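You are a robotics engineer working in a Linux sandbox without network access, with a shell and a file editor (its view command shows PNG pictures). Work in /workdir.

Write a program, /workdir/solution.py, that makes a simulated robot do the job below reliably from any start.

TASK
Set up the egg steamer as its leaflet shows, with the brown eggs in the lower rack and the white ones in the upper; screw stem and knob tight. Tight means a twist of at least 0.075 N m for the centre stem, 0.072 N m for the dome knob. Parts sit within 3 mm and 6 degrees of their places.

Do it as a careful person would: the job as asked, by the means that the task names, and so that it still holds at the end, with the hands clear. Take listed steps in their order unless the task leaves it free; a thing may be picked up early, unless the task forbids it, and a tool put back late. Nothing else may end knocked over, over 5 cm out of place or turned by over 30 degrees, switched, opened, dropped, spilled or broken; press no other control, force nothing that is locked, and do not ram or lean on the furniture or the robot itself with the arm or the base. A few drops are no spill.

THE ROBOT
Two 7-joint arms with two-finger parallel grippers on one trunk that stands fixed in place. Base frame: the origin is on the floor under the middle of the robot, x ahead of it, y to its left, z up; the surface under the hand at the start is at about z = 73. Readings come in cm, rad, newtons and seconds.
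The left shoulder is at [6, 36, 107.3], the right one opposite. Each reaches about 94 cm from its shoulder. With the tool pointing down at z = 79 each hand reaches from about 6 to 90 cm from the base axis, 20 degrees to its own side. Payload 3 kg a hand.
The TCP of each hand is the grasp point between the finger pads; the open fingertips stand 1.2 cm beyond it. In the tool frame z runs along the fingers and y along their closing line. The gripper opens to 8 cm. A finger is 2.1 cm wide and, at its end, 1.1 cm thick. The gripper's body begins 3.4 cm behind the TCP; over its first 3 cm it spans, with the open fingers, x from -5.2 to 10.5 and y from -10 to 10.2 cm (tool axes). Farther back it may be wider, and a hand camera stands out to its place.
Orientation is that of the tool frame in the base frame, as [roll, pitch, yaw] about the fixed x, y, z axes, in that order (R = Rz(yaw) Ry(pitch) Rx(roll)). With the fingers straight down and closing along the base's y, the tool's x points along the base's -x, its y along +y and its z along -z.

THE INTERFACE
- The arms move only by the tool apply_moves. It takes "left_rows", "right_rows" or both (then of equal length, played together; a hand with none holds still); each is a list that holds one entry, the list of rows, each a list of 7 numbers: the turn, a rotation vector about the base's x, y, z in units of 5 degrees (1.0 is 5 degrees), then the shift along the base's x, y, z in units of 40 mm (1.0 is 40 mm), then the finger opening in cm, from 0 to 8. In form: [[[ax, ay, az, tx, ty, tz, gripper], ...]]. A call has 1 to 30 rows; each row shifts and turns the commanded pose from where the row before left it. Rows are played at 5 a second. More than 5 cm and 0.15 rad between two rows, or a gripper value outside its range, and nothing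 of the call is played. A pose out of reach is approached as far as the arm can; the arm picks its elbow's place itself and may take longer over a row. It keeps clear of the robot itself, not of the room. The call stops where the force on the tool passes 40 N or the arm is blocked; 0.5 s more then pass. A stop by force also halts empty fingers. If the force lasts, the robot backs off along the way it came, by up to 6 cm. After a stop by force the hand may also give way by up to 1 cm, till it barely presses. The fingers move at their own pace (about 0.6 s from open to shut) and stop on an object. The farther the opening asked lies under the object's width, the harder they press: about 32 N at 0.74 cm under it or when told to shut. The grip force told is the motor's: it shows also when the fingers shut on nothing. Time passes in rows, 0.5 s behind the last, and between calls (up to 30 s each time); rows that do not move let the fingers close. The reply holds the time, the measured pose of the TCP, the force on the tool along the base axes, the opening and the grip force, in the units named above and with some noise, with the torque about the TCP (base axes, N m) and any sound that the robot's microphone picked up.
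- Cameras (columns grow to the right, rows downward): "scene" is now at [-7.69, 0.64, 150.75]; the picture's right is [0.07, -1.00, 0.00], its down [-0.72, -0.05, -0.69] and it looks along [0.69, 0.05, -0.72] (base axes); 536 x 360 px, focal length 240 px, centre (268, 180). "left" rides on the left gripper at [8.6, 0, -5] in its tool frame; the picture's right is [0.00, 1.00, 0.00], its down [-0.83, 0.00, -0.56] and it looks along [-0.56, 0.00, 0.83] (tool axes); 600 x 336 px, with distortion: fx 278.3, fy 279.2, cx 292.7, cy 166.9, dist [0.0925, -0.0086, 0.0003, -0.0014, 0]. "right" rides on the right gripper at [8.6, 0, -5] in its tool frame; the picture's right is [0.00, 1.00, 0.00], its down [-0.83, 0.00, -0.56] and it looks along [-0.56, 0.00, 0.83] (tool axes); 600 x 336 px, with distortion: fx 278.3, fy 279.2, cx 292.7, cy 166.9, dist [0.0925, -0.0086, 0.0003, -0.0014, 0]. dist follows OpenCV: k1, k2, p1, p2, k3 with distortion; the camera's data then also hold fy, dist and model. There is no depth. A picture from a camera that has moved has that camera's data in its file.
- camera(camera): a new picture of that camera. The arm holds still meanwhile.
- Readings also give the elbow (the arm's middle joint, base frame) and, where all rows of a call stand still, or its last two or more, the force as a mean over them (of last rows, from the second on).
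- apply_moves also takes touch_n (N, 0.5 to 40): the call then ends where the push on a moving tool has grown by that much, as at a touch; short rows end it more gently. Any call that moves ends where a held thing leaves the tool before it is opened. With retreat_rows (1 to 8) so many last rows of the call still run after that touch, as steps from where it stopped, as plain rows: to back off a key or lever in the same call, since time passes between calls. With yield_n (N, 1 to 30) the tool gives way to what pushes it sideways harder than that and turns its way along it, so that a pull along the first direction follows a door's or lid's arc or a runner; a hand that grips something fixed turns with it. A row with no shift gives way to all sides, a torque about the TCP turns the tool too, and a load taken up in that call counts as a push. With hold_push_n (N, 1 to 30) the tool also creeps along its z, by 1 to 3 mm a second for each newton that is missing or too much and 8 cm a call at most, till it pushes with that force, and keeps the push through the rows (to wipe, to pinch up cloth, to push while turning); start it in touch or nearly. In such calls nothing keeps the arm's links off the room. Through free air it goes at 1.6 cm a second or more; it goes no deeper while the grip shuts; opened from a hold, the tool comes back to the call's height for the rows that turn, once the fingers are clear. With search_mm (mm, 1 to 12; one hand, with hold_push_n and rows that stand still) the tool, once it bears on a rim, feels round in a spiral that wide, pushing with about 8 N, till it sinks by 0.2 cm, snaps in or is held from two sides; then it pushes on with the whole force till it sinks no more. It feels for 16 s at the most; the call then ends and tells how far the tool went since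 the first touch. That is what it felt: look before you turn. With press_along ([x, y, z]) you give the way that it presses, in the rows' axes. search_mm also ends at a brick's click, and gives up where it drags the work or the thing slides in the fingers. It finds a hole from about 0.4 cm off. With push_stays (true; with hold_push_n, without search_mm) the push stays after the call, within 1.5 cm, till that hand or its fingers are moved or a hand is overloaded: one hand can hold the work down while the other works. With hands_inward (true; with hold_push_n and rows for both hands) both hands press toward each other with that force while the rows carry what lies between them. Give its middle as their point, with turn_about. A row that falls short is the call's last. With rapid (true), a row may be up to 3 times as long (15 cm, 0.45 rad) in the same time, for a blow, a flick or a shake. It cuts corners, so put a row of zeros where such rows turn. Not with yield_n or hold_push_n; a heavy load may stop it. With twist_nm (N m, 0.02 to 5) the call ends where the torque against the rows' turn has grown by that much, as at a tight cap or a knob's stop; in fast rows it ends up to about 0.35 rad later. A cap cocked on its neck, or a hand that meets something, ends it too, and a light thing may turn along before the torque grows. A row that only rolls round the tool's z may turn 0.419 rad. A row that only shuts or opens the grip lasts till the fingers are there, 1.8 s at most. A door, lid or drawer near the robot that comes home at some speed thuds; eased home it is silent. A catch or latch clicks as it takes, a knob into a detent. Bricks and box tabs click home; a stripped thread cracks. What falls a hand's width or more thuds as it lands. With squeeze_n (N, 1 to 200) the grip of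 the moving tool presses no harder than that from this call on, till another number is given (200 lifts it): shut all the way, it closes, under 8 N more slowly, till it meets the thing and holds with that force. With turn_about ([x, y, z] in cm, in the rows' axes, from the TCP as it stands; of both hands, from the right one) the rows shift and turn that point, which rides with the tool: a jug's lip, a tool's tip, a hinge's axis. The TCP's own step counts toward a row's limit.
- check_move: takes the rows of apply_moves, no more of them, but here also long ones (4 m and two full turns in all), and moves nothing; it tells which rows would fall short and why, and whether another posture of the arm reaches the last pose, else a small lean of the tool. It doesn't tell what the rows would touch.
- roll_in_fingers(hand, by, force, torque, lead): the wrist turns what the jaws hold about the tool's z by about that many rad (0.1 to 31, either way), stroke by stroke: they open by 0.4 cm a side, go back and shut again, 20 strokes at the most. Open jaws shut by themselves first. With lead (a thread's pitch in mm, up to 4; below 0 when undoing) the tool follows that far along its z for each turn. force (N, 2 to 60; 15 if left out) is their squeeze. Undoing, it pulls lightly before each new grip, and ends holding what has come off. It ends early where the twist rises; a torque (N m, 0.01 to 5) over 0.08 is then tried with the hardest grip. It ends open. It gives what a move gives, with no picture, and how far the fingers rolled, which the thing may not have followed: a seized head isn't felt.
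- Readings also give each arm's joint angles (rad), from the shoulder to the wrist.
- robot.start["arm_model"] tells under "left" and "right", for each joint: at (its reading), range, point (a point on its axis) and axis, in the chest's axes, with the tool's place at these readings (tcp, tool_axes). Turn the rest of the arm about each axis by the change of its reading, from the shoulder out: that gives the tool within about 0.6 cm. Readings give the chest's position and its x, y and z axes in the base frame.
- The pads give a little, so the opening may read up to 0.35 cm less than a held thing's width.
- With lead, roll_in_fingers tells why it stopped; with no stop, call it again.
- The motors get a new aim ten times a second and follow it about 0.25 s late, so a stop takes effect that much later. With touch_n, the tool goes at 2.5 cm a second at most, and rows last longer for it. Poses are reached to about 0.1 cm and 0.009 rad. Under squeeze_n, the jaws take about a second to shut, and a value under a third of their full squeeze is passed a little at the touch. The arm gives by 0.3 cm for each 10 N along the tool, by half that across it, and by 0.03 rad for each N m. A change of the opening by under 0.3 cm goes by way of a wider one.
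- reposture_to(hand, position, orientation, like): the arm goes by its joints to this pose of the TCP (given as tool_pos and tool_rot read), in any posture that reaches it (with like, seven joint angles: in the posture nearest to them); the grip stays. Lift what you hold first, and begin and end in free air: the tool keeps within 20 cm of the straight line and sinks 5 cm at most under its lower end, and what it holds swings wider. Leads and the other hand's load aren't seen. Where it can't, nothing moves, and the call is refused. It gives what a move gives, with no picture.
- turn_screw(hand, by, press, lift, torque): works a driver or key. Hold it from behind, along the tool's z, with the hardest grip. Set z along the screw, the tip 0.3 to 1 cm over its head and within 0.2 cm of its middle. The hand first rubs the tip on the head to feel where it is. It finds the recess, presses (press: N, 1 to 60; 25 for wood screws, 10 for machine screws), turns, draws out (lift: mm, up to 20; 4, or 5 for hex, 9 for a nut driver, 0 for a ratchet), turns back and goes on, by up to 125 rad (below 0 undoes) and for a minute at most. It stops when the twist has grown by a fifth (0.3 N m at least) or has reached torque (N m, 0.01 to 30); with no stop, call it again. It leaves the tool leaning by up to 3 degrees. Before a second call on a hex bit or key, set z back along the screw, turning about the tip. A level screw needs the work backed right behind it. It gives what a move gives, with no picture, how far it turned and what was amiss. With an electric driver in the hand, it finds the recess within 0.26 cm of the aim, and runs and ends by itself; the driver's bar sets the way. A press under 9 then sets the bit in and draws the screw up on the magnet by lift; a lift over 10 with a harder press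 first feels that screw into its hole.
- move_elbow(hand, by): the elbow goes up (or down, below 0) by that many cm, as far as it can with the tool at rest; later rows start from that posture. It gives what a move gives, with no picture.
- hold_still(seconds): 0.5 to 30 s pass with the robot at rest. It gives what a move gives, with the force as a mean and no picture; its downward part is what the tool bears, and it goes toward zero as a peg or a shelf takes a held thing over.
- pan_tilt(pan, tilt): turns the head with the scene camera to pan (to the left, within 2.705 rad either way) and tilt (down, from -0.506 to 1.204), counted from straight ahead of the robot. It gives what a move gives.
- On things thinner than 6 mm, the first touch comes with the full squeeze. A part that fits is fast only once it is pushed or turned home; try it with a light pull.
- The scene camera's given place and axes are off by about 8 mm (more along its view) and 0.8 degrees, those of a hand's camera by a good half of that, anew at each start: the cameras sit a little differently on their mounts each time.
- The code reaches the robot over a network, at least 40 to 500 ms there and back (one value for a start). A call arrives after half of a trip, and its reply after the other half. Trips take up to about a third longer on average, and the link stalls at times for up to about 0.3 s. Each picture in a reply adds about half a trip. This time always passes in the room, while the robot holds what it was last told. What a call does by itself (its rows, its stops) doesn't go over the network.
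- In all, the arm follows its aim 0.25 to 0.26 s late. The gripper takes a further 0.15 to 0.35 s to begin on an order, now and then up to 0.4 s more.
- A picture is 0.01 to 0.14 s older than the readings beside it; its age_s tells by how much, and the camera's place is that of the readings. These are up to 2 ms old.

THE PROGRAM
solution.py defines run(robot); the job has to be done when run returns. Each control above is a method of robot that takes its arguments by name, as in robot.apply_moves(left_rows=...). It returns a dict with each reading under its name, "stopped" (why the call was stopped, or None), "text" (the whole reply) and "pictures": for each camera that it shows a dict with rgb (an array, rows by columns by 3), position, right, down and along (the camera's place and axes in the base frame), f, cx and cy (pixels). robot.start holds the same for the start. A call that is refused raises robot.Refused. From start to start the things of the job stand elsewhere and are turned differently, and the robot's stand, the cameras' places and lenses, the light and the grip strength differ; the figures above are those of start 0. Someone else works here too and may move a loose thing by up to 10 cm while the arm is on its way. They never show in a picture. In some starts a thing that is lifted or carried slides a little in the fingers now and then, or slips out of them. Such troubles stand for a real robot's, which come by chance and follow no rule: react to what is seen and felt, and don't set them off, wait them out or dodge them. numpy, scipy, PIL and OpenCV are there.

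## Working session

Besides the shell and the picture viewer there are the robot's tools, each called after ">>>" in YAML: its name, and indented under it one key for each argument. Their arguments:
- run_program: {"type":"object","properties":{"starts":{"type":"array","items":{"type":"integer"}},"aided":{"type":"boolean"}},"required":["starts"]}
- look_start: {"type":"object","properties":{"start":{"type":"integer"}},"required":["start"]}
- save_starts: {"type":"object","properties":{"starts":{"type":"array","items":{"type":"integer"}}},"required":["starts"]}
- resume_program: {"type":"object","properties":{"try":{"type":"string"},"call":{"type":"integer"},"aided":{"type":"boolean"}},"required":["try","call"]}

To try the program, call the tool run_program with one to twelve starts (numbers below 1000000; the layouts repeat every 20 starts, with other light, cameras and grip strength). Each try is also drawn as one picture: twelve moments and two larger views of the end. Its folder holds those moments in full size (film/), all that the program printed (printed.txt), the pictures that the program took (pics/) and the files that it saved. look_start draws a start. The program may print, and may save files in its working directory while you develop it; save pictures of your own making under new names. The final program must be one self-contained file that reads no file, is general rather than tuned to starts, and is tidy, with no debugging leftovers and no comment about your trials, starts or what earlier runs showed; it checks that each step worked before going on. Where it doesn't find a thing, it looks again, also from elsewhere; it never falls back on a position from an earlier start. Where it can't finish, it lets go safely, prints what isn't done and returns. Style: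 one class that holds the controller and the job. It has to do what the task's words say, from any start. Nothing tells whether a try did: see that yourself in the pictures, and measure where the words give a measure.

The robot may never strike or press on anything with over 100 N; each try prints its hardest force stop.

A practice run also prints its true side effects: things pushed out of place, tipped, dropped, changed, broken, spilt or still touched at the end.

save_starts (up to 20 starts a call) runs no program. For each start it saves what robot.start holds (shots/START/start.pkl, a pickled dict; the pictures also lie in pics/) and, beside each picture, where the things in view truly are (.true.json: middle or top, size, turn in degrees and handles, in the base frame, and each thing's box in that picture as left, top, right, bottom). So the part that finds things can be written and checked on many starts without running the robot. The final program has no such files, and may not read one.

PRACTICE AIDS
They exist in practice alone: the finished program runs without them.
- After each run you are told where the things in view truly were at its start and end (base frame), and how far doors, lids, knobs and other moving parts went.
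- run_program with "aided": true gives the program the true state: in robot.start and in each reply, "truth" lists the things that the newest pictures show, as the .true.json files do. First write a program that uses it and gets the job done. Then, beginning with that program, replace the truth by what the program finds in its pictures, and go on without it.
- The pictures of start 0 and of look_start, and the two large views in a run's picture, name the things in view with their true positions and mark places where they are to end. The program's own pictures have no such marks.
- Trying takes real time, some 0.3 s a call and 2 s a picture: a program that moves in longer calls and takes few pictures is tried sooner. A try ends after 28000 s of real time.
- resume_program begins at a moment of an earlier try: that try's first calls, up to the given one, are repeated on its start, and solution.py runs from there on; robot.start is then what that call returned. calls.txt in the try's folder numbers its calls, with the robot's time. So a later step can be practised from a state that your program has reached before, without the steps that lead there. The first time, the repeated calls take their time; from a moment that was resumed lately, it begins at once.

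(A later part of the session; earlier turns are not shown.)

```bash
cd /workdir && cat src/a_head.py src/b_vision.py
```

```text
"""Assemble the egg steamer: stem, rack, brown eggs, riser, rack, white eggs, dome, knob.

Every part is described by a few solids of revolution. The same solids serve to find and
measure the parts in pictures (by their outlines) and to keep the hands clear of them.
Lengths are in cm, angles in degrees unless a name or a comment says otherwise.
"""
from functools import lru_cache
from itertools import product
from types import SimpleNamespace as Record

import cv2
import numpy as np
from scipy.spatial.transform import Rotation

# An outline is an edge in one of these tones, with the part on the stronger side.
YELLOW, BROWN, LIGHT, DARK, WHITE, ANY = range(6)
REVERSED = np.array([0, 0.4, 0, 0, 0.3, 1])  # how much an edge of the opposite sense counts

TABLE_HEIGHT = 73.0
WORK_AREA = (64.0, 0.0), (25.0, 54.0)  # middle and half size of the part of the table that the hands can work on
EGG_RADIUS, EGG_HALF, EGG_TAPER = 2.1, 2.8, 0.085
NEST_RADIUS = 4.28
NESTS = [NEST_RADIUS * np.array([x, y]) / np.sqrt(2) for x, y in ((1, 1), (1, -1), (-1, 1), (-1, -1))]

# Tubes of each part above its foot: inner and outer radius, bottom, top, tone (None: no outline), centre.
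TUBES = {
    'base': [(0, 7.5, 0.3, 3.6, None), (6.15, 7.5, 3.6, 4.95, None), (7.25, 7.6, 5.0, 5.65, ANY),
             (0, 1.0, 3.6, 4.55, ANY), (0, 0.3, 4.55, 5.6, None)],
    'stem': [(0, 0.67, 0, 13.25, ANY), (0, 0.27, 13.25, 16.05, ANY)],
    'holder': [(0.8, 3.2, 0, 2.8, None)],
    'rack': [(6.17, 6.58, 0.16, 0.42, YELLOW), (0.7, 2.07, 0.2, 0.42, YELLOW), (0.7, 1.19, 0.25, 6.36, YELLOW)]
            + [(1.66, 2.25, 0.14, 0.42, YELLOW, nest) for nest in NESTS],
    'cup': [(1.7, 2.35, 0, 1.8, None)],
    'riser': [(7.25, 7.47, 6.1, 7.1, YELLOW)],
    'dome': [(0.35, 1.37, 7.1, 8.33, YELLOW)],
    'knob': [(0, 1.56, 0.05, 1.72, DARK)],
}
# Clear walls: in the way of the hands, but not of the view.
GLASS = {'riser': [(6.85, 7.15, 0, 6.5)], 'dome': [(0, 7.15, 0, 6.0), (0, 5.8, 6.0, 7.1)]}
# Circles drawn on a face: radius, height, the face's normal and the way to the weaker side (both r, z), tone.
LINES = {
    'base': [(7.5, 1.05, (1, 0), (0, -1), YELLOW), (7.5, 1.5, (1, 0), (0, 1), YELLOW),
             (5.6, 3.6, (0, 1), (1, 0), ANY), (6.17, 4.98, (0, 1), (-1, 0), LIGHT),
             (7.15, 5.0, (0, 1), (1, 0), LIGHT)],
    'rack': [(0.7, 6.36, (0, 1), (-1, 0), YELLOW)],
    'dome': [(0.35, 8.3, (0, 1), (-1, 0), YELLOW)],
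}
EGG_TONES = {'brown egg': BROWN, 'white egg': WHITE}
# Colour in the middle of a part: height, then least and most yellowness, redness and lightness.
COLOURS = {'brown egg': (3.0, (-0.05, 0.27, 0.15), (0.35, 0.8, 1.3)),
           'white egg': (3.0, (-0.12, -0.17, 0.42), (0.15, 0.22, 1.5)),
           'knob': (0.8, (-0.3, -0.35, 0.0), (0.15, 0.2, 0.9))}
# What belongs to the steamer: how many, footprint radius, height of the foot over the board where it waits.
STOCK = {'base': (1, 7.6, 0.0), 'riser': (1, 7.4, 0.0), 'rack': (2, 6.6, 0.0), 'dome': (1, 7.1, 0.0),
         'brown egg': (4, 2.1, 0.4), 'white egg': (4, 2.1, 0.4), 'stem': (1, 2.5, 0.3), 'knob': (1, 1.6, 0.0)}
STANDS = {'brown egg': 'cup', 'white egg': 'cup', 'stem': 'holder'}
TOPPLED = 10  # an egg that leans by more is stood up in a cup before it goes into a rack

# How each part is held: height of the grip over its foot, the tool's lean, how far the fingers stay back,
# their opening, the part's width, the squeeze (N) and how far it is first lifted.
GRIPS = {kind: Record(**dict(zip(('height', 'lean', 'back', 'opening', 'width', 'squeeze', 'lift'), values)))
         for kind, values in {'stem': (13.2, 0, 0.0, 3.5, 1.28, 25, 3.5),
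                              'rack': (5.65, 54, 0.6, 4.5, 2.28, 25, 1.5),
                              'brown egg': (2.95, 20, 0.6, 5.0, 4.2, 10, 2.5),
                              'white egg': (2.95, 20, 0.6, 5.0, 4.2, 10, 2.5),
                              'riser': (5.6, 27, 0.0, 2.6, 0.6, 200, 3.0),
                              'dome': (8.5, 0, 0.0, 4.6, 2.75, 25, 1.5),
                              'knob': (1.55, 0, 0.0, 5.0, 3.1, 20, 1.5)}.items()}
MOST_SLANT = 62  # of the tool at a grip; beyond that the wrist comes down among the parts
RISER_RADIUS = 7.15
RISER_SAG = 1.1  # about how far the ring's middle sinks when it is held by its rim

# Heights of the parts' feet over the base's foot in the finished steamer.
STEM_SEAT, LEDGE, UPPER_SEAT, KNOB_SEAT = 4.6, 5.0, 11.4, 19.7
STUD_TOP, STEM_SHOULDER, STEM_TOP = 5.6, 18.1, 20.7
DOME_ROOF = 7.1  # over the dome's foot
EGG_SINK = 1.1  # how far an egg's tip hangs under its rack
# For a part at its seat: how far it might lean, and how far it may.
TILTS = {'stem': (1, 3), 'rack': (2, 3), 'brown egg': (8, 4.5), 'white egg': (8, 4.5), 'riser': (3, 2),
         'dome': (0.5, 3), 'knob': (0.5, 3)}
STEADY = (0.2, 0.2, 0.01, 0.01, 0.01, 0.01)  # how far the steamer may creep between two looks

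# The threads: their length, the squeezes (N) for running down and for tightening, the push (N) that keeps the base
# from turning along, and the length of a tightening stroke.
THREADS = {'stem': Record(length=0.45, light=13, firm=30, push=6, sweep=28),
           'knob': Record(length=0.6, light=6, firm=18, push=2, sweep=45)}
PITCH = 0.1
LEAST_TWIST, MOST_TWIST = 0.095, 0.2  # N m; 0.075 is asked of the stem and 0.072 of the knob
MOST_TRIES = 12  # at one step

# The hand without its fingers, as boxes in the tool frame: lowest and highest corner.
HAND_BOXES = np.array([
    [[-3.1, -10.3, -10.0], [3.1, 10.3, -3.4]],
    [[-5.2, -2.0, -9.5], [-3.1, 2.0, -4.5]],
    [[-3.5, -10.3, -10.0], [3.5, 10.3, -4.4]],
    [[-4.8, -4.8, -26.0], [4.8, 4.8, -10.0]],
    [[3.1, -1.2, -10.5], [8.0, 1.2, -7.2]],
    [[7.6, -1.7, -8.0], [10.6, 1.7, -5.0]]])
# Slices of a finger: from z, to z, thickness.
FINGER = ((0.2, 1.2, 1.6), (-0.8, 0.2, 2.0), (-1.8, -0.8, 2.45), (-3.5, -1.8, 2.9))
FINGER_HALF_WIDTH = 1.05

UP = np.array([0.0, 0.0, 1.0])
SIDE = {'left': 1, 'right': -1}
OTHER = {'left': 'right', 'right': 'left'}


def unit(v):
    return v / np.maximum(np.linalg.norm(v, axis=-1, keepdims=True), 1e-9)


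def turn(vector):
    """Rotation matrix of a rotation vector (rad)."""
    return Rotation.from_rotvec(vector).as_matrix()


def turn_of(matrix):
    """Rotation vector (rad) of a rotation matrix."""
    return Rotation.from_matrix(matrix).as_rotvec()


def about_z(degrees):
    return turn(np.radians(degrees) * UP)


def heading(degrees):
    return about_z(degrees)[:, 0]


def tool_axes(yaw, lean=0.0):
    """Fingers down, then swung forward by lean toward the heading yaw; the camera trails low."""
    return about_z(yaw) @ turn([0, -np.radians(lean), 0]) @ np.diag([-1.0, 1.0, -1.0])


def yaw_of(rot):
    """Heading of a tool or a part, within the span that a wrist can turn through."""
    return (np.degrees(np.arctan2(-rot[0, 1], rot[1, 1])) + 235) % 360 - 235


def tilt_of(rot):
    return np.degrees(np.arccos(np.clip(rot[2, 2], -1, 1)))


def wrap(degrees, period=360):
    return (degrees + period / 2) % period - period / 2


def righting(axis):
    """The least rotation that makes an axis point up."""
    return turn(unit(np.cross(axis, UP)) * np.arccos(np.clip(axis[2], -1, 1)))


def backed_off(pose, distance):
    return pose[0] - distance * pose[1][:, 2], pose[1]


def level_distance(one, other):
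    return np.hypot(*(one - other)[:2])


def apart_from(parts, *these):
    return [part for part in parts if not any(part is this for this in these)]


def poses_between(start, end, step, swing):
    """Poses (place, axes) up to end, at most step cm and swing rad apart."""
    slew = wrap(yaw_of(end[1]) - yaw_of(start[1]))
    if abs(slew) > 45:
        slew = yaw_of(end[1]) - yaw_of(start[1])
    tip = turn_of(about_z(-slew) @ end[1] @ start[1].T)
    angle = np.linalg.norm(tip + np.radians(slew) * UP)
    count = int(np.ceil(max(np.linalg.norm(end[0] - start[0]) / step, angle / swing, 1)))
    return [(start[0] + t * (end[0] - start[0]), about_z(t * slew) @ turn(t * tip) @ start[1])
            for t in np.arange(1, count + 1) / count]


def new_part(kind, pos, yaw=0.0):
    return Record(kind=kind, pos=np.array(pos, float), rot=about_z(yaw), seat=None, placed=False, grips=0, passes=0)


def displaced(part, shift=0.0, rot=np.eye(3), pivot=0.0):
    """A copy of a part, turned about pivot and then shifted."""
    return Record(**{**vars(part), 'pos': pivot + shift + rot @ (part.pos - pivot), 'rot': rot @ part.rot})


def middle_of(egg):
    return egg.pos + EGG_HALF * egg.rot[:, 2]


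def seat_of(part):
    support, offset = part.seat
    return support.pos + support.rot @ offset


def spread(part, shift, sink, sway=0.0):
    """How far a part may be off along x, y and z and turned about them; only a rack shows its heading."""
    return shift, shift, sink, sway, sway, 3.0 * (part.kind == 'rack')


def outline(part, eye, focal):
    """Points of a part's outline as seen from eye: places, tangents, outward directions and tones."""
    eye = (eye - part.pos) @ part.rot
    spacing = max(4.0 * np.linalg.norm(eye - 3 * UP) / focal, 0.1)
    pieces = []

    def add(points, tangents, outward, tone):
        pieces.append((points, np.broadcast_to(tangents, points.shape), np.broadcast_to(outward, points.shape),
                       np.full(len(points), tone)))

    def spokes(radius):
        angles = np.linspace(0, 2 * np.pi, int(np.clip(2 * np.pi * radius / spacing, 14, 140)), endpoint=False)
        return np.stack([np.cos(angles), np.sin(angles), 0 * angles], axis=1)

    if part.kind in EGG_TONES:
        radii = np.array([EGG_RADIUS, EGG_RADIUS, EGG_HALF])
        seen_from = (eye - EGG_HALF * UP) / radii
        far = seen_from @ seen_from
        first = unit(np.cross(seen_from, [0.01, 0.02, 1.0]))
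        plane = np.array([first, unit(np.cross(seen_from, first)), unit(seen_from)])
        ring = spokes(1.5 * EGG_HALF) @ plane
        sphere = seen_from / far + np.sqrt(max(1 - 1 / far, 0)) * ring
        shell = sphere * radii * (1 + EGG_TAPER * sphere[:, 2:] * [1, 1, 0])
        add(shell + EGG_HALF * UP, np.roll(shell, 1, axis=0) - np.roll(shell, -1, axis=0), sphere / radii,
            EGG_TONES[part.kind])
    for inner, outer, bottom, top, tone, *at in TUBES.get(part.kind, []):
        if tone is None:
            continue
        centre = np.append(at[0] if at else (0.0, 0.0), 0.0)
        rel = eye - centre
        for radius, side in ((outer, 1), (inner, -1))[:2 if inner > 1 else 1]:
            out = spokes(radius)
            wall_seen = side * (out @ rel - radius) > 0
            for z, face in ((top, 1), (bottom, -1)):
                edge = out[wall_seen != (face * (rel[2] - z) > 0)]
                add(centre + radius * edge + z * UP, np.cross(UP, edge), side * edge + face * UP, tone)
        distance = np.hypot(*rel[:2])
        heights = np.arange(bottom + spacing / 2, top - spacing / 4, spacing)
        if distance > outer and len(heights):
            for way in (1, -1):
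                out = heading(np.degrees(np.arctan2(rel[1], rel[0]) + way * np.arccos(outer / distance)))
                add(centre + outer * out + heights[:, None] * UP, UP, out, tone)
    for radius, z, normal, weaker, tone in LINES.get(part.kind, []):
        out = spokes(radius)
        points = radius * out + z * UP
        facing = np.sum(unit(eye - points) * (normal[0] * out + normal[1] * UP), axis=1) > 0.15
        out = out[facing]
        add(points[facing], np.cross(UP, out), weaker[0] * out + weaker[1] * UP, tone)
    points, tangents, outward, tones = (np.concatenate(column) for column in zip(*pieces))
    return points @ part.rot.T + part.pos, unit(tangents) @ part.rot.T, unit(outward) @ part.rot.T, tones


@lru_cache(None)
def tube_table(kind):
    """Inner and outer radius, bottom, top, x and y of a part's tubes."""
    return np.array([[*tube[:4], *(tube[5] if len(tube) > 5 else (0, 0))] for tube in TUBES[kind]]).T


@lru_cache(None)
def bounding_ball(kind):
    """Height of the middle and radius of a ball round a part."""
    middle = surface(kind)[:, 2].max() / 2
    return middle, np.linalg.norm(surface(kind) - middle * UP, axis=1).max() + 0.1


def hidden_by_parts(points, eye, parts):
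    """Which points have one of the parts between them and eye."""
    hidden = np.zeros(len(points), bool)
    for part in parts:
        middle, radius = bounding_ball(part.kind)
        to_middle = part.pos + middle * part.rot[:, 2] - eye
        ends = points - eye
        t = np.clip(ends @ to_middle / np.sum(ends ** 2, axis=1), 0, 1)
        near = np.flatnonzero(~hidden & (np.sum((t[:, None] * ends - to_middle) ** 2, axis=1) < radius ** 2))
        if not len(near):
            continue
        start, way = (points[near] - part.pos) @ part.rot, -ends[near] @ part.rot
        if part.kind in EGG_TONES:
            radii = np.array([EGG_RADIUS, EGG_RADIUS, EGG_HALF])
            start, way = (start - EGG_HALF * UP) / radii, way / radii
            closest = start + np.clip(-np.sum(start * way, axis=1) / np.sum(way ** 2, axis=1), 0, 1)[:, None] * way
            closest[:, :2] /= 1 + EGG_TAPER * closest[:, 2:].clip(-1, 1)
            hidden[near] = np.sum(closest ** 2, axis=1) < 1
            continue
        inner, outer, bottom, top, x, y = tube_table(part.kind)
        x, y = start[:, :1] - x, start[:, 1:2] - y
        square, cross = np.sum(way[:, :2] ** 2, axis=1, keepdims=True) + 1e-9, x * way[:, :1] + y * way[:, 1:2]
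        low, high = (((z - start[:, 2:]) / (way[:, 2:] + 1e-9)).clip(0, 1) for z in (bottom, top))
        nearest = np.clip(-cross / square, np.minimum(low, high), np.maximum(low, high))
        first, last, least = (x * x + y * y + t * (2 * cross + t * square) for t in (low, high, nearest))
        hidden[near] = np.any((low != high) & (least < outer ** 2) & (np.maximum(first, last) > inner ** 2), axis=1)
    return hidden


def hidden_by_boxes(points, eye, boxes):
    """Which points have one of the boxes between them and eye (all in one frame)."""
    enter, leave = 0.0, 1.0
    for k in range(3):
        low, high = ((side[:, k] - eye[k]) / (points[:, k:k + 1] - eye[k] + 1e-9) for side in boxes.transpose(1, 0, 2))
        enter, leave = np.maximum(enter, np.minimum(low, high)), np.minimum(leave, np.maximum(low, high))
    return (leave > enter).any(axis=1)


def finger_boxes(opening):
    boxes = [[[-FINGER_HALF_WIDTH, opening / 2, low], [FINGER_HALF_WIDTH, opening / 2 + thick, high]]
             for low, high, thick in FINGER]
    return np.concatenate([boxes, np.sort(np.multiply(boxes, [1, -1, 1]), axis=1)])


@lru_cache(None)
def surface(kind):
    """Points all over a part, in its own frame."""
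    if kind in EGG_TONES:
        circles = [(EGG_RADIUS * np.sin(a) * (1 + EGG_TAPER * np.cos(a)), EGG_HALF * (1 + np.cos(a)), 0, 0)
                   for a in np.linspace(0, np.pi, 13)]
    else:
        circles = [(outer, z, *(rest[1] if len(rest) > 1 else (0, 0)))
                   for _, outer, bottom, top, *rest in TUBES[kind] + GLASS.get(kind, [])
< truncated lines 318-423 >
...           profiles[rows] += cv2.remap(view.tones[tone], spots.astype(np.float32), None, cv2.INTER_CUBIC,
                                            borderMode=cv2.BORDER_REPLICATE) / 3
        fall = profiles[:, :-2] - profiles[:, 2:]
        fall = np.maximum(fall, -fall * REVERSED[tones, None])
        before, middle, after = fall[:, :-2], fall[:, 1:-1], fall[:, 2:]
        offsets = steps[2:-2]
        merit = np.sqrt(np.clip(middle, 0, 0.15)) * np.exp(-(offsets / reach) ** 2) \
            * ((middle >= before) & (middle > after) & (middle > 0.01))
        at = np.arange(len(pixels)), merit.argmax(axis=1)
        nudge = 0.25 * (before[at] - after[at]) / np.minimum(before[at] - 2 * middle[at] + after[at], -1e-6)
        return offsets[at[1]] + nudge.clip(-0.5, 0.5), middle[at] * (merit[at] > 0)

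    def fit(self, views, groups, others=(), reaches=(5, 3.5, 2.5, 2, 2), calibrate=False):
        """Move groups of parts till their outlines lie on the edges in the views.

        Each group is a list of parts that move as one, with the spread (three shifts in cm, three turns
        in degrees, base axes) that is likely for it. With calibrate the cameras' mounts are fitted too.
        Each part is left with how many of its outline points were in sight and what share met an edge;
        that share is returned for each group.
        """
        everything = [part for parts, _ in groups for part in parts]
        everything += apart_from(others, *everything)
        cameras = sorted({view.camera for view in views}) if calibrate else []
        likely = np.concatenate([likely for _, likely in groups] + [[0.5] * 3 + [0.6] * 3] * len(cameras))
        likely = likely * np.tile([1, 1, 1] + [np.radians(1)] * 3, len(likely) // 6)
        moved = np.concatenate([np.zeros(6 * len(groups))] + [self.mounts[camera] for camera in cameras])
        for reach in reaches:
            rows, gaps, weights, slacks, owners = [np.zeros((0, len(likely)))], [[]], [[]], [[]], []
            pivots = [parts[0].pos + 3 * parts[0].rot[:, 2] for parts, _ in groups]
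            for view in views:
                place, axes = self.eye(view)
                for index, (parts, _) in enumerate(groups):
                    for part in parts:
                        points, pixels, normals, tones = self.visible_outline(view, part, everything)
                        if not len(points):
                            continue
                        gap, strength = self.find_edges(view, pixels, normals, tones, reach)
                        pull = np.stack([np.sum((self.project(view, points + 0.01 * axis) - pixels) * normals, axis=1)
                                         for axis in np.eye(3)], axis=1) / 0.01
                        row = np.zeros((len(points), len(likely)))
                        row[:, 6 * index:6 * index + 6] = np.hstack([pull, np.cross(points - pivots[index], pull)])
                        if calibrate:
                            at = 6 * (len(groups) + cameras.index(view.camera))
                            row[:, at:at + 6] = -np.hstack([pull @ axes, np.cross(points - place, pull) @ axes])
                        rows.append(row)
                        gaps.append(gap)
                        weights.append(np.minimum(strength / 0.05, 1))
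                        slacks.append(np.maximum(0.07 * np.linalg.norm(pull, axis=1), 0.9))
                        owners += [id(part)] * len(points)
            rows, gaps, weights, slacks = map(np.concatenate, (rows, gaps, weights, slacks))
            step, stiffness = np.zeros(len(likely)), 1 / np.maximum(likely, 1e-4) ** 2
            for width in np.geomspace(reach, max(0.2 * reach, 0.45), 6):
                weighted = rows.T * (weights / (1 + ((gaps - rows @ step) / width) ** 2) ** 2)
                step = np.linalg.solve(weighted @ rows + np.diag(stiffness), weighted @ gaps - stiffness * moved)
            moved += step
            met = (weights > 0) & (np.abs(gaps - rows @ step) < slacks)
            for (parts, _), pivot, change in zip(groups, pivots, step.reshape(-1, 6)):
                for part in parts:
                    part.pos = pivot + change[:3] + turn(change[3:]) @ (part.pos - pivot)
                    part.rot = turn(change[3:]) @ part.rot
                    mine = np.array(owners) == id(part)
                    part.sighted, part.share = int(np.sum(mine)), np.sum(met & mine) / max(np.sum(mine), 1)
            for camera, mount in zip(cameras, moved[6 * len(groups):].reshape(-1, 6)):
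                self.mounts[camera] = mount.copy()
        return [sum(part.share * part.sighted for part in parts) / max(sum(part.sighted for part in parts), 1)
                for parts, _ in groups]

    def edge_maps(self, view, tone):
        """For each of 16 directions, how well an edge of that tone falls off toward it near each pixel."""
        cache = view.maps
        if tone not in cache:
            slope_x, slope_y = (-cv2.Sobel(view.tones[tone], cv2.CV_32F, *order, scale=1 / 8)
                                for order in ((1, 0), (0, 1)))
            size = np.hypot(slope_x, slope_y) + 1e-6
            strength = np.clip((size - 0.006) / (0.015 if tone >= LIGHT else 0.025), 0, 1)
            maps = []
            for angle in np.arange(16) * np.pi / 8:
                agree = (slope_x * float(np.cos(angle)) + slope_y * float(np.sin(angle))) / size
                agree = np.clip(((np.abs(agree) if tone == ANY else agree) - 0.8) / 0.16, 0, 1)
                maps.append(cv2.GaussianBlur(strength * agree, (0, 0), 0.8))
            cache[tone] = (255 * np.array(maps)).astype(np.uint8)
        return cache[tone]

    def match_map(self, views, sample, centre, half, step):
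        """How well a part like sample matches the views at each spot of a grid round centre."""
        tile = 24
        counts = [int(np.ceil(2 * side / step / tile)) for side in half]
        xs, ys = (middle + step * (np.arange(count * tile) - count * tile / 2) for middle, count in zip(centre, counts))
        total, sighted = np.zeros((2, len(xs), len(ys)))
        for view, i, j in ((v, i, j) for v in views for i in range(counts[0]) for j in range(counts[1])):
            cell = np.s_[i * tile:(i + 1) * tile, j * tile:(j + 1) * tile]
            spots = np.stack(np.meshgrid(xs[cell[0]], ys[cell[1]], sample.pos[2], indexing='ij'), axis=-1)
            spots = spots.reshape(-1, 1, 3)
            shown = self.in_picture(view, self.project(view, spots[:, 0] + 2 * UP), -20)
            if not shown.any():
                continue
            part = Record(kind=sample.kind, rot=sample.rot, pos=spots[shown, 0].mean(axis=0))
            wide = Record(**{**vars(view), 'hands': {}, 'size': view.size + 600, 'centre': view.centre + 300})
            points, _, normals, tones = self.visible_outline(wide, part, [part])
            if len(points) < 8:
                continue
            chosen = np.linspace(0, len(points) - 1, min(len(points), 90)).astype(int)
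            points, normals, tones = points[chosen], normals[chosen], tones[chosen]
            pixels = self.project(view, points - part.pos + spots)
            inside = self.in_picture(view, pixels, 1)
            column, row = np.moveaxis(np.rint(pixels).astype(int) * inside[..., None], -1, 0)
            way = np.rint(np.arctan2(normals[:, 1], normals[:, 0]) * 8 / np.pi).astype(int) % 16
            match = np.zeros(inside.shape)
            for tone in np.unique(tones):
                mine = tones == tone
                match[:, mine] = self.edge_maps(view, tone)[way[mine], row[:, mine], column[:, mine]] / 255
            inside &= ~self.hand_mask(view)[row, column]
            total[cell] += (match * inside).mean(axis=1).reshape(tile, tile)
            sighted[cell] += inside.mean(axis=1).reshape(tile, tile)
        return xs, ys, total / (np.maximum(sighted, 0.6) + 0.1)

    def hand_mask(self, view):
        """The pixels that a hand's own fingers cover."""
        if not hasattr(view, 'mask'):
            mask = np.zeros(view.size[::-1], np.uint8)
            if view.camera in view.hands:
                place, axes, opening = view.hands[view.camera]
                for box in finger_boxes(opening):
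                    corners = np.stack(np.meshgrid(*box.T), axis=-1).reshape(-1, 3)
                    pixels = self.project(view, place + corners @ axes.T)
                    cv2.fillConvexPoly(mask, cv2.convexHull(pixels.astype(np.int32)), 1)
            view.mask = mask > 0
        return view.mask

    def colour_fits(self, views, part):
        if part.kind not in COLOURS:
            return True
        height, least, most = COLOURS[part.kind]
        middle, samples = part.pos + height * part.rot[:, 2], []
        for view in views:
            pixel = self.project(view, middle)
            if self.in_picture(view, pixel, 5) and not self.hidden_by_hands(view, middle[None])[0]:
                column, row = np.rint(pixel).astype(int)
                yellow, red, light = (np.percentile(tone[row - 4:row + 5, column - 4:column + 5], 35)
                                      for tone in (view.tones[YELLOW], view.redness, view.tones[LIGHT]))
                samples.append([yellow / (light + 0.02), red / (light + 0.02), light])
        return np.sum(np.all((np.reshape(samples, (-1, 3)) > least) & (np.reshape(samples, (-1, 3)) < most), axis=1)) \
            > 0.45 * len(samples)

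    def search(self, views, kind, known, count, centre, half, height, least=0.25):
        """The best matches for an upright part that stands clear of the known ones, best first."""
        radius = STOCK[kind][1]
        xs, ys, match = self.match_map(views, new_part(kind, [0, 0, height]), centre, half, 0.3)

        def rule_out(place, distance):
            match[np.hypot(xs[:, None] - place[0], ys - place[1]) < distance] = 0

        for other in known:
            if other.kind in STOCK:
                rule_out(other.pos, STOCK[other.kind][1] + radius - 1.5)
        found = []
        while len(found) < count and match.max() > least:
            i, j = np.unravel_index(match.argmax(), match.shape)
            part = new_part(kind, [xs[i], ys[j], height])
            part.match = match[i, j]
            rule_out(part.pos, 1.5)
            if self.colour_fits(views, part):
                found.append(part)
                rule_out(part.pos, 2 * radius - 1.0)
                if kind == 'rack':
                    self.find_rack_yaw(views, part)
        return found

    def find_rack_yaw(self, views, rack):
        trials = [new_part('rack', rack.pos, yaw) for yaw in range(-45, 45, 15)]
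        for trial in trials:
            self.fit(views[:2], [([trial], (0.3, 0.3, 0.3, 0.1, 0.1, 8))], reaches=(3, 2))
        best = max(trials, key=lambda trial: trial.share * trial.sighted)
        rack.rot = about_z(yaw_of(best.rot))

    def calibrate(self, views):
        """Find the error of one camera's mount from the large parts that it sees, and return those."""
        marks, centre = [], np.add(WORK_AREA[0], (0, 20 * SIDE[views[0].camera]))
        for kind in ('base', 'riser', 'rack'):
            marks += self.search(views[:1], kind, marks, STOCK[kind][0], centre, (21, 32), self.floor, least=0.42)
        groups = [([mark], (1, 1, 1, 0.01, 0.01, 5 * (mark.kind == 'rack'))) for mark in marks]
        for count in range(1, len(views) + 1 if marks else 0):
            self.fit(views[:count], groups, reaches=(6, 4, 2.5), calibrate=True)
        return [mark for mark in marks if mark.share > 0.55]

    def identify(self, views, kind, count, centre, half, height):
        """Up to count parts of a kind, chosen among the best matches by how well their outlines fit."""
        found = self.search(views[::2] if len(views) > 4 else views, kind, self.parts, count + 3, centre, half, height)
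        for part in found:
            self.fit(views, [([part], spread(part, 0.4, 0.1))], self.parts, reaches=(4, 2.5, 2))
        if kind in EGG_TONES and self.base:
            found = [egg if egg.share > 0.85 else self.fit_fallen_egg(views, egg) for egg in found]
            found = filter(self.is_credible, found)
        found = [part for part in found if part.share > 0.58 and part.sighted > 50
                 and all(np.linalg.norm(part.pos - known.pos) > 2.5 for known in self.parts if known.kind == kind)]
        return sorted(found, key=lambda part: -part.share - part.match)[:count]

    def fit_fallen_egg(self, views, egg):
        """The best fit for an egg that may lean or lie. Its ends are told apart only when it lies."""
        def settled(start, rot):
            trial = displaced(start, rot=rot, pivot=middle_of(start))
            self.fit(views, [([trial], spread(egg, 0.6, 0.6, 25))], self.parts, reaches=(9, 6, 4, 2.5, 2))
            return trial

        def best_of(trials):
            return max([egg] + [trial for trial in trials if tilt_of(trial.rot) < 110],
                       key=lambda trial: trial.share - tilt_of(trial.rot) / 2000)

        best = best_of([settled(egg, turn(lean)) for lean in [0 * UP, *map(heading, range(0, 360, 90))]])
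        return best_of([best, settled(best, np.eye(3)), settled(best, turn(np.pi * best.rot[:, 0]))])

    def is_credible(self, egg):
        """Whether a fitted egg is well seen and sunk neither into a cup nor into another egg."""
        gaps = [np.linalg.norm(middle_of(egg) - cup.pos) - 2.65 for cup in self.all_of('cup')]
        gaps += [np.linalg.norm(middle_of(egg) - middle_of(other)) - 3.5 for other in self.parts
                 if other.kind in EGG_TONES]
        return egg.share > 0.75 and egg.sighted > 100 and min(gaps, default=1) > 0

    def read_base_yaw(self, views):
        """The base's heading from the lettering on its wall, which marks its front; None if it isn't seen."""
        out = np.array([heading(angle) for angle in range(360)])
        ink, weight = np.zeros((2, 360))
        for view in views:
            eye = self.eye(view)[0]
            wall = self.base.pos + 7.5 * out[:, None] + np.multiply.outer([2.2, 2.5, 3.1, 3.35, 3.6, 4.2, 4.4], UP)
            pixels = self.project(view, wall)
            light = cv2.remap(view.tones[LIGHT], pixels.astype(np.float32), None, cv2.INTER_LINEAR)
            lifted = wall[:, 0] + 0.3 * out
            seen = self.in_picture(view, pixels).all(axis=1) & ~hidden_by_parts(lifted, eye, self.parts) \
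                & ~self.hidden_by_hands(view, lifted)
            facing = seen * np.clip(np.sum(unit(eye - lifted) * out, axis=1) - 0.3, 0, None)
            ink += facing * (1 - light[:, 2:5].mean(axis=1) / (light[:, [0, 1, 5, 6]].mean(axis=1) + 0.01))
            weight += facing
        ink = (weight > 0.1) * (np.clip(ink / (weight + 1e-6), 0, 0.14) - 0.06)
        lettered = sum(np.roll(ink, shift) for shift in range(-29, 31))
        return wrap(lettered.argmax() - 181.0) if lettered.max() > 1.5 else None
```

```bash
cd /workdir && sed -n 312,329p src/a_head.py; sed -n 1,92p src/b_vision.py; cat src/c_motion.py
```

```text
    if kind in EGG_TONES:
        circles = [(EGG_RADIUS * np.sin(a) * (1 + EGG_TAPER * np.cos(a)), EGG_HALF * (1 + np.cos(a)), 0, 0)
                   for a in np.linspace(0, np.pi, 13)]
    else:
        circles = [(outer, z, *(rest[1] if len(rest) > 1 else (0, 0)))
                   for _, outer, bottom, top, *rest in TUBES[kind] + GLASS.get(kind, [])
                   for z in np.linspace(bottom, top, 2 + int((top - bottom) / min(outer, 0.9)))]
    return np.array([[x + radius * np.cos(a), y + radius * np.sin(a), z] for radius, z, x, y in circles
                     for a in np.linspace(0, 2 * np.pi, 8 + int(8 * radius), endpoint=False)])


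def gap_to_boxes(points, pose, boxes):
    """Least distance from points to boxes that are given in the frame of pose; below 0 inside."""
    local = ((points - pose[0]) @ pose[1])[:, None]
    beyond = np.maximum(boxes[:, 0] - local, local - boxes[:, 1])
    return np.min(np.linalg.norm(beyond.clip(0), axis=-1) + beyond.max(axis=-1).clip(None, 0), initial=99.0)


class SteamerJob:
    """The controller and the job."""

    def __init__(self, robot):
        self.robot = robot
        self.readings = dict(robot.start)
        self.openings = {hand: float(np.clip(robot.start[f'{hand}_width'], 0, 8)) for hand in SIDE}
        self.postures = {hand: list(robot.start[f'{hand}_joint angles']) for hand in SIDE}
        self.wrist_ranges = {hand: robot.start['arm_model'][hand]['range'][6] for hand in SIDE}
        self.sights = {hand: np.array([picture['position'] - self.pose(hand)[0], picture['along']]) @ self.pose(hand)[1]
                       for hand, picture in robot.start['pictures'].items() if hand in SIDE}
        self.mounts = {hand: np.zeros(6) for hand in SIDE}
        self.parts = []
        self.base = None
        self.grip = None
        self.doubted = None  # the part in work, which may be anywhere if something goes wrong
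        self.spot = None  # where the work is going on
        self.floor = TABLE_HEIGHT + 1.0

    # ------------------------------------------------------------------ pictures

    def make_view(self, camera, picture, hands):
        """A picture with its tones and its camera; hands lists each hand's place, axes and opening."""
        rgb = picture['rgb'].astype(np.float32)
        pixels = rgb[::4, ::4].reshape(-1, 3)
        pixels = pixels[(pixels.min(axis=1) > 20) & (pixels.max(axis=1) < 245)]
        grey = np.median(pixels / pixels.mean(axis=1, keepdims=True), axis=0)
        red, green, blue = cv2.split(cv2.GaussianBlur(rgb / (255 * grey).astype(np.float32), (0, 0), 0.6))
        light = (red + green + blue) / 3
        tones = [1.5 * green - blue - 0.5 * red, 1.5 * (red - 1.5 * green + 0.5 * blue), light, -light, light, light]
        axes = np.array([picture['right'], picture['down'], picture['along']], float).T
        return Record(camera=camera, hands=hands, maps={}, place=np.array(picture['position'], float),
                      axes=Rotation.from_matrix(axes).as_matrix(), size=np.array(light.shape[::-1]),
                      focal=np.array([picture['f'], picture.get('fy', picture['f'])], float),
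                      centre=np.array([picture['cx'], picture['cy']], float),
                      lens=np.array(picture.get('dist', np.zeros(5)), float),
                      tones=tones, redness=red - 0.5 * (green + blue))

    def eye(self, view):
        """Place and axes of a view's camera, with the error of its mount taken out."""
        mount = self.mounts[view.camera]
        return view.place + view.axes @ mount[:3], view.axes @ turn(mount[3:])

    def project(self, view, points):
        """Pixels of points; those outside the lens's field land far off the picture."""
        place, axes = self.eye(view)
        x, y, depth = axes.T @ np.reshape(points - place, (-1, 3)).T
        x, y = (np.clip(side / np.maximum(depth, 1e-3), -2, 2) for side in (x, y))
        k1, k2, p1, p2, k3 = view.lens
        square = x * x + y * y
        gain = 1 + square * (k1 + square * (k2 + square * k3))
        gain += 2 * (p1 * y + p2 * x)
        bent = np.array([x * gain + p2 * square, y * gain + p1 * square])
        return np.reshape(bent.T * view.focal + view.centre, (*np.shape(points)[:-1], 2))

    def in_picture(self, view, pixels, margin=3):
        column, row = pixels[..., 0], pixels[..., 1]
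        return (column > margin) & (row > margin) & (column < view.size[0] - 1 - margin) \
            & (row < view.size[1] - 1 - margin)

    def hidden_by_hands(self, view, points):
        eye = self.eye(view)[0]
        hidden = np.zeros(len(points), bool)
        for hand, (place, axes, opening) in view.hands.items():
            boxes = np.concatenate([finger_boxes(opening), HAND_BOXES[:2 if hand == view.camera else None]])
            hidden |= hidden_by_boxes((points - place) @ axes, (eye - place) @ axes, boxes)
        return hidden

    def visible_outline(self, view, part, others):
        """The outline points that a view can see: places, pixels, outward normals in the picture, tones."""
        eye = self.eye(view)[0]
        points, tangents, outward, tones = outline(part, eye, view.focal[0])
        normals = unit(np.cross(tangents, eye - points))
        normals *= np.sign(np.sum(normals * outward, axis=1, keepdims=True))
        pixels = self.project(view, points)
        seen = self.in_picture(view, pixels)
        beside = (points + 0.07 * normals + 0.2 * unit(eye - points))[seen]
        seen[seen] = ~(hidden_by_parts(beside, eye, others) | self.hidden_by_hands(view, beside))
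        points, pixels = points[seen], pixels[seen]
        along = unit(self.project(view, points + 0.01 * tangents[seen]) - pixels)
        across = along[:, ::-1] * [1, -1]
        away = self.project(view, points + 0.01 * normals[seen]) - pixels
        return points, pixels, across * np.sign(np.sum(across * away, axis=1, keepdims=True)), tones[seen]

    def find_edges(self, view, pixels, normals, tones, reach):
        """For each outline point the offset (px) of the best edge along its normal, and its strength."""
        steps = np.arange(-reach - 1, reach + 1.01, 0.5)
        profiles = np.zeros((len(pixels), len(steps)), np.float32)
        for tone in np.unique(tones):
            rows = tones == tone
            for slide in (-1.2, 0, 1.2):
                spots = (pixels[rows] + slide * normals[rows, ::-1] * [1, -1])[:, None] \

    # ------------------------------------------------------------------ moving

    def call(self, control, **arguments):
        """Use a control of the robot and keep its readings; a held part goes with the hand."""
        reply = getattr(self.robot, control)(**arguments)
        self.readings.update(reply)
        if self.grip:
            place, axes = self.pose(self.grip.hand)
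            self.grip.part.pos, self.grip.part.rot = place + axes @ self.grip.pos, axes @ self.grip.rot
        return reply

    def pose(self, hand):
        return (np.array(self.readings[f'{hand}_tool_pos'], float),
                Rotation.from_euler('xyz', self.readings[f'{hand}_tool_rot']).as_matrix())

    def width(self, hand):
        return self.readings[f'{hand}_width']

    def rows_along(self, hand, poses, step, swing):
        rows, last = [], self.pose(hand)
        for pose in poses:
            for place, axes in poses_between(last, pose, step, swing):
                rows.append([*(np.degrees(turn_of(axes @ last[1].T)) / 5), *((place - last[0]) / 4)])
                last = place, axes
        return rows

    def in_reach(self, hand, poses):
        rows = [[*map(float, row), self.openings[hand]] for row in self.rows_along(hand, poses, 50, 1.0)]
        return 'fall short' not in self.robot.check_move(**{f'{hand}_rows': [rows]})['text']

    def play(self, rows, still=0, **guards):
        """Play the rows of one hand or both. True if a guard ended them; any other stop is a setback."""
        count = max(map(len, rows.values())) + still
        padded = {hand: [[*map(float, row), self.openings[hand]] for row in own + [[0] * 6] * (count - len(own))]
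                  for hand, own in rows.items()}
        for first in range(0, count, 30):
            reply = self.call('apply_moves', **guards,
                              **{f'{hand}_rows': [own[first:first + 30]] for hand, own in padded.items()})
            if self.grip and (self.width(self.grip.hand) < self.grip.width - 0.5 or 'left the tool' in reply['text']):
                kind, self.grip = self.grip.part.kind, None
                raise RuntimeError(f'the {kind} has left the fingers')
            if 'out of reach' in reply['text']:
                raise RuntimeError('a pose is out of reach')
            if reply['stopped'] and 'touch_n' not in guards and 'twist_nm' not in guards:
                raise RuntimeError(reply['stopped'])
            if reply['stopped']:
                return True
        return False

    def move(self, hand, *poses, step=4.0, swing=0.13, still=0, **guards):
        """Go through the poses. True if a guard ended the move before the last one."""
        stopped = self.play({hand: self.rows_along(hand, poses, step, swing)}, still, **guards)
        if not stopped and np.linalg.norm(self.pose(hand)[0] - poses[-1][0]) > 1.0:
            raise RuntimeError(f'the {hand} hand does not reach {np.round(poses[-1][0])}')
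        return stopped

    def shift(self, hand, vector, **options):
        place, axes = self.pose(hand)
        return self.move(hand, (place + vector, axes), **options)

    def trim(self, hand, pose, tolerance=0.1):
        """Take out what a move has left of its error."""
        for _ in range(3):
            place, axes = self.pose(hand)
            if np.linalg.norm(pose[0] - place) + 10 * np.linalg.norm(turn_of(pose[1] @ axes.T)) < tolerance:
                return
            self.move(hand, pose, step=0.5, swing=0.03, still=1)

    def set_fingers(self, hand, opening, **guards):
        self.openings[hand] = float(opening)
        self.play({hand: []}, still=1, **guards)

    def look(self, hand):
        picture = self.call('camera', camera=hand)['pictures'][hand]
        return self.make_view(hand, picture, {each: (*self.pose(each), self.width(each)) for each in SIDE})

    def viewpoint(self, hand, target, distance, yaw, lean):
        """The tool pose from which the hand's camera looks at target."""
        (mount, along), axes = self.sights[hand], tool_axes(yaw, lean)
        return target - axes @ (mount + distance * along), axes

    def obstacles(self, *without):
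        return np.concatenate([np.zeros((0, 3))] + [surface(part.kind) @ part.rot.T + part.pos
                                                    for part in apart_from(self.parts, *without)])

    def clearance(self, pose, opening, points, grip=None):
        """Least distance from the points to a hand at that pose, and to what it grips."""
        points = points[(level_distance(points.T, pose[0][:, None]) < 22) & (points[:, 2] > pose[0][2] - 17)]
        gap = gap_to_boxes(points[points[:, 2] > pose[0][2] - 9], pose,
                           np.concatenate([HAND_BOXES, finger_boxes(opening)]))
        if grip:
            shape = surface(grip.part.kind)
            gap = min(gap, gap_to_boxes(points, (pose[0] + pose[1] @ grip.pos, pose[1] @ grip.rot),
                                        np.array([[shape.min(axis=0), shape.max(axis=0)]])))
        return gap

    def travel(self, hand, goal, still=1):
        """Go to a pose by the lowest way that keeps the hand and its load clear of the parts."""
        start = self.pose(hand)
        grip = self.grip if self.grip and self.grip.hand == hand else None
        points = self.obstacles(grip and grip.part)
        opening = self.width(hand) if grip else max(self.width(hand), self.openings[hand])
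        ends = [(pose[0], self.clearance(pose, opening, points, grip) - 0.3) for pose in (start, goal)]

        def is_free(route):
            return all(self.clearance(pose, opening, points, grip)
                       > min(2.0, *(gap + 0.15 * np.linalg.norm(pose[0] - end) for end, gap in ends))
                       for leg in zip([start] + route, route) for pose in poses_between(*leg, 2.5, 0.2))

        lowest = min(start[0][2], goal[0][2])
        if level_distance(start[0], goal[0]) > 8:
            lowest = max(lowest, self.floor + 9.5 + (start[0][2] - grip.part.pos[2] if grip else 2))
        for height in np.arange(lowest, max(lowest + 1, self.floor + 44), 3.0):
            route = [(np.append(place[:2], max(place[2], height)), axes) for place, axes in (start, goal)] + [goal]
            route = [pose for before, pose in zip([start] + route, route)
                     if np.linalg.norm(pose[0] - before[0]) + np.linalg.norm(pose[1] - before[1]) > 1e-3] or [goal]
            if is_free(route):
                break
        self.move(hand, *route, step=3.0 if grip else 4.5, swing=0.11 if grip else 0.14, still=still)

    def park(self, hand):
        """Take an empty hand out of the way, and bring its arm back to the posture of the start."""
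        pose = np.array([56.0, 46.0 * SIDE[hand], self.floor + 27]), tool_axes(0)
        if np.linalg.norm(self.pose(hand)[0] - pose[0]) > 2:
            self.travel(hand, pose, still=0)
        if self.is_twisted(hand):
            self.call('reposture_to', hand=hand, position=self.readings[f'{hand}_tool_pos'],
                      orientation=self.readings[f'{hand}_tool_rot'], like=self.postures[hand])

    def is_twisted(self, hand):
        return np.abs(np.subtract(self.readings[f'{hand}_joint angles'], self.postures[hand])[[0, 2]]).min() > 0.8

    def look_at(self, hand, target, distance, yaw, lean):
        """A view of target, from farther off where the hand would come too near a part."""
        points, self.openings[hand] = self.obstacles(), 8.0
        poses = [self.viewpoint(hand, target, distance + farther, yaw, lean) for farther in range(0, 20, 2)]
        self.travel(hand, next((pose for pose in poses if self.clearance(pose, 8, points) > 2), poses[-1]), still=2)
        return self.look(hand)

    def look_round(self, hand, foot):
        """Views from three sides of what stands at foot."""
        self.park(OTHER[hand])
        return [self.look_at(hand, foot + 2 * UP, 26, yaw * SIDE[hand], 5) for yaw in (-75, -10, 50)]
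```

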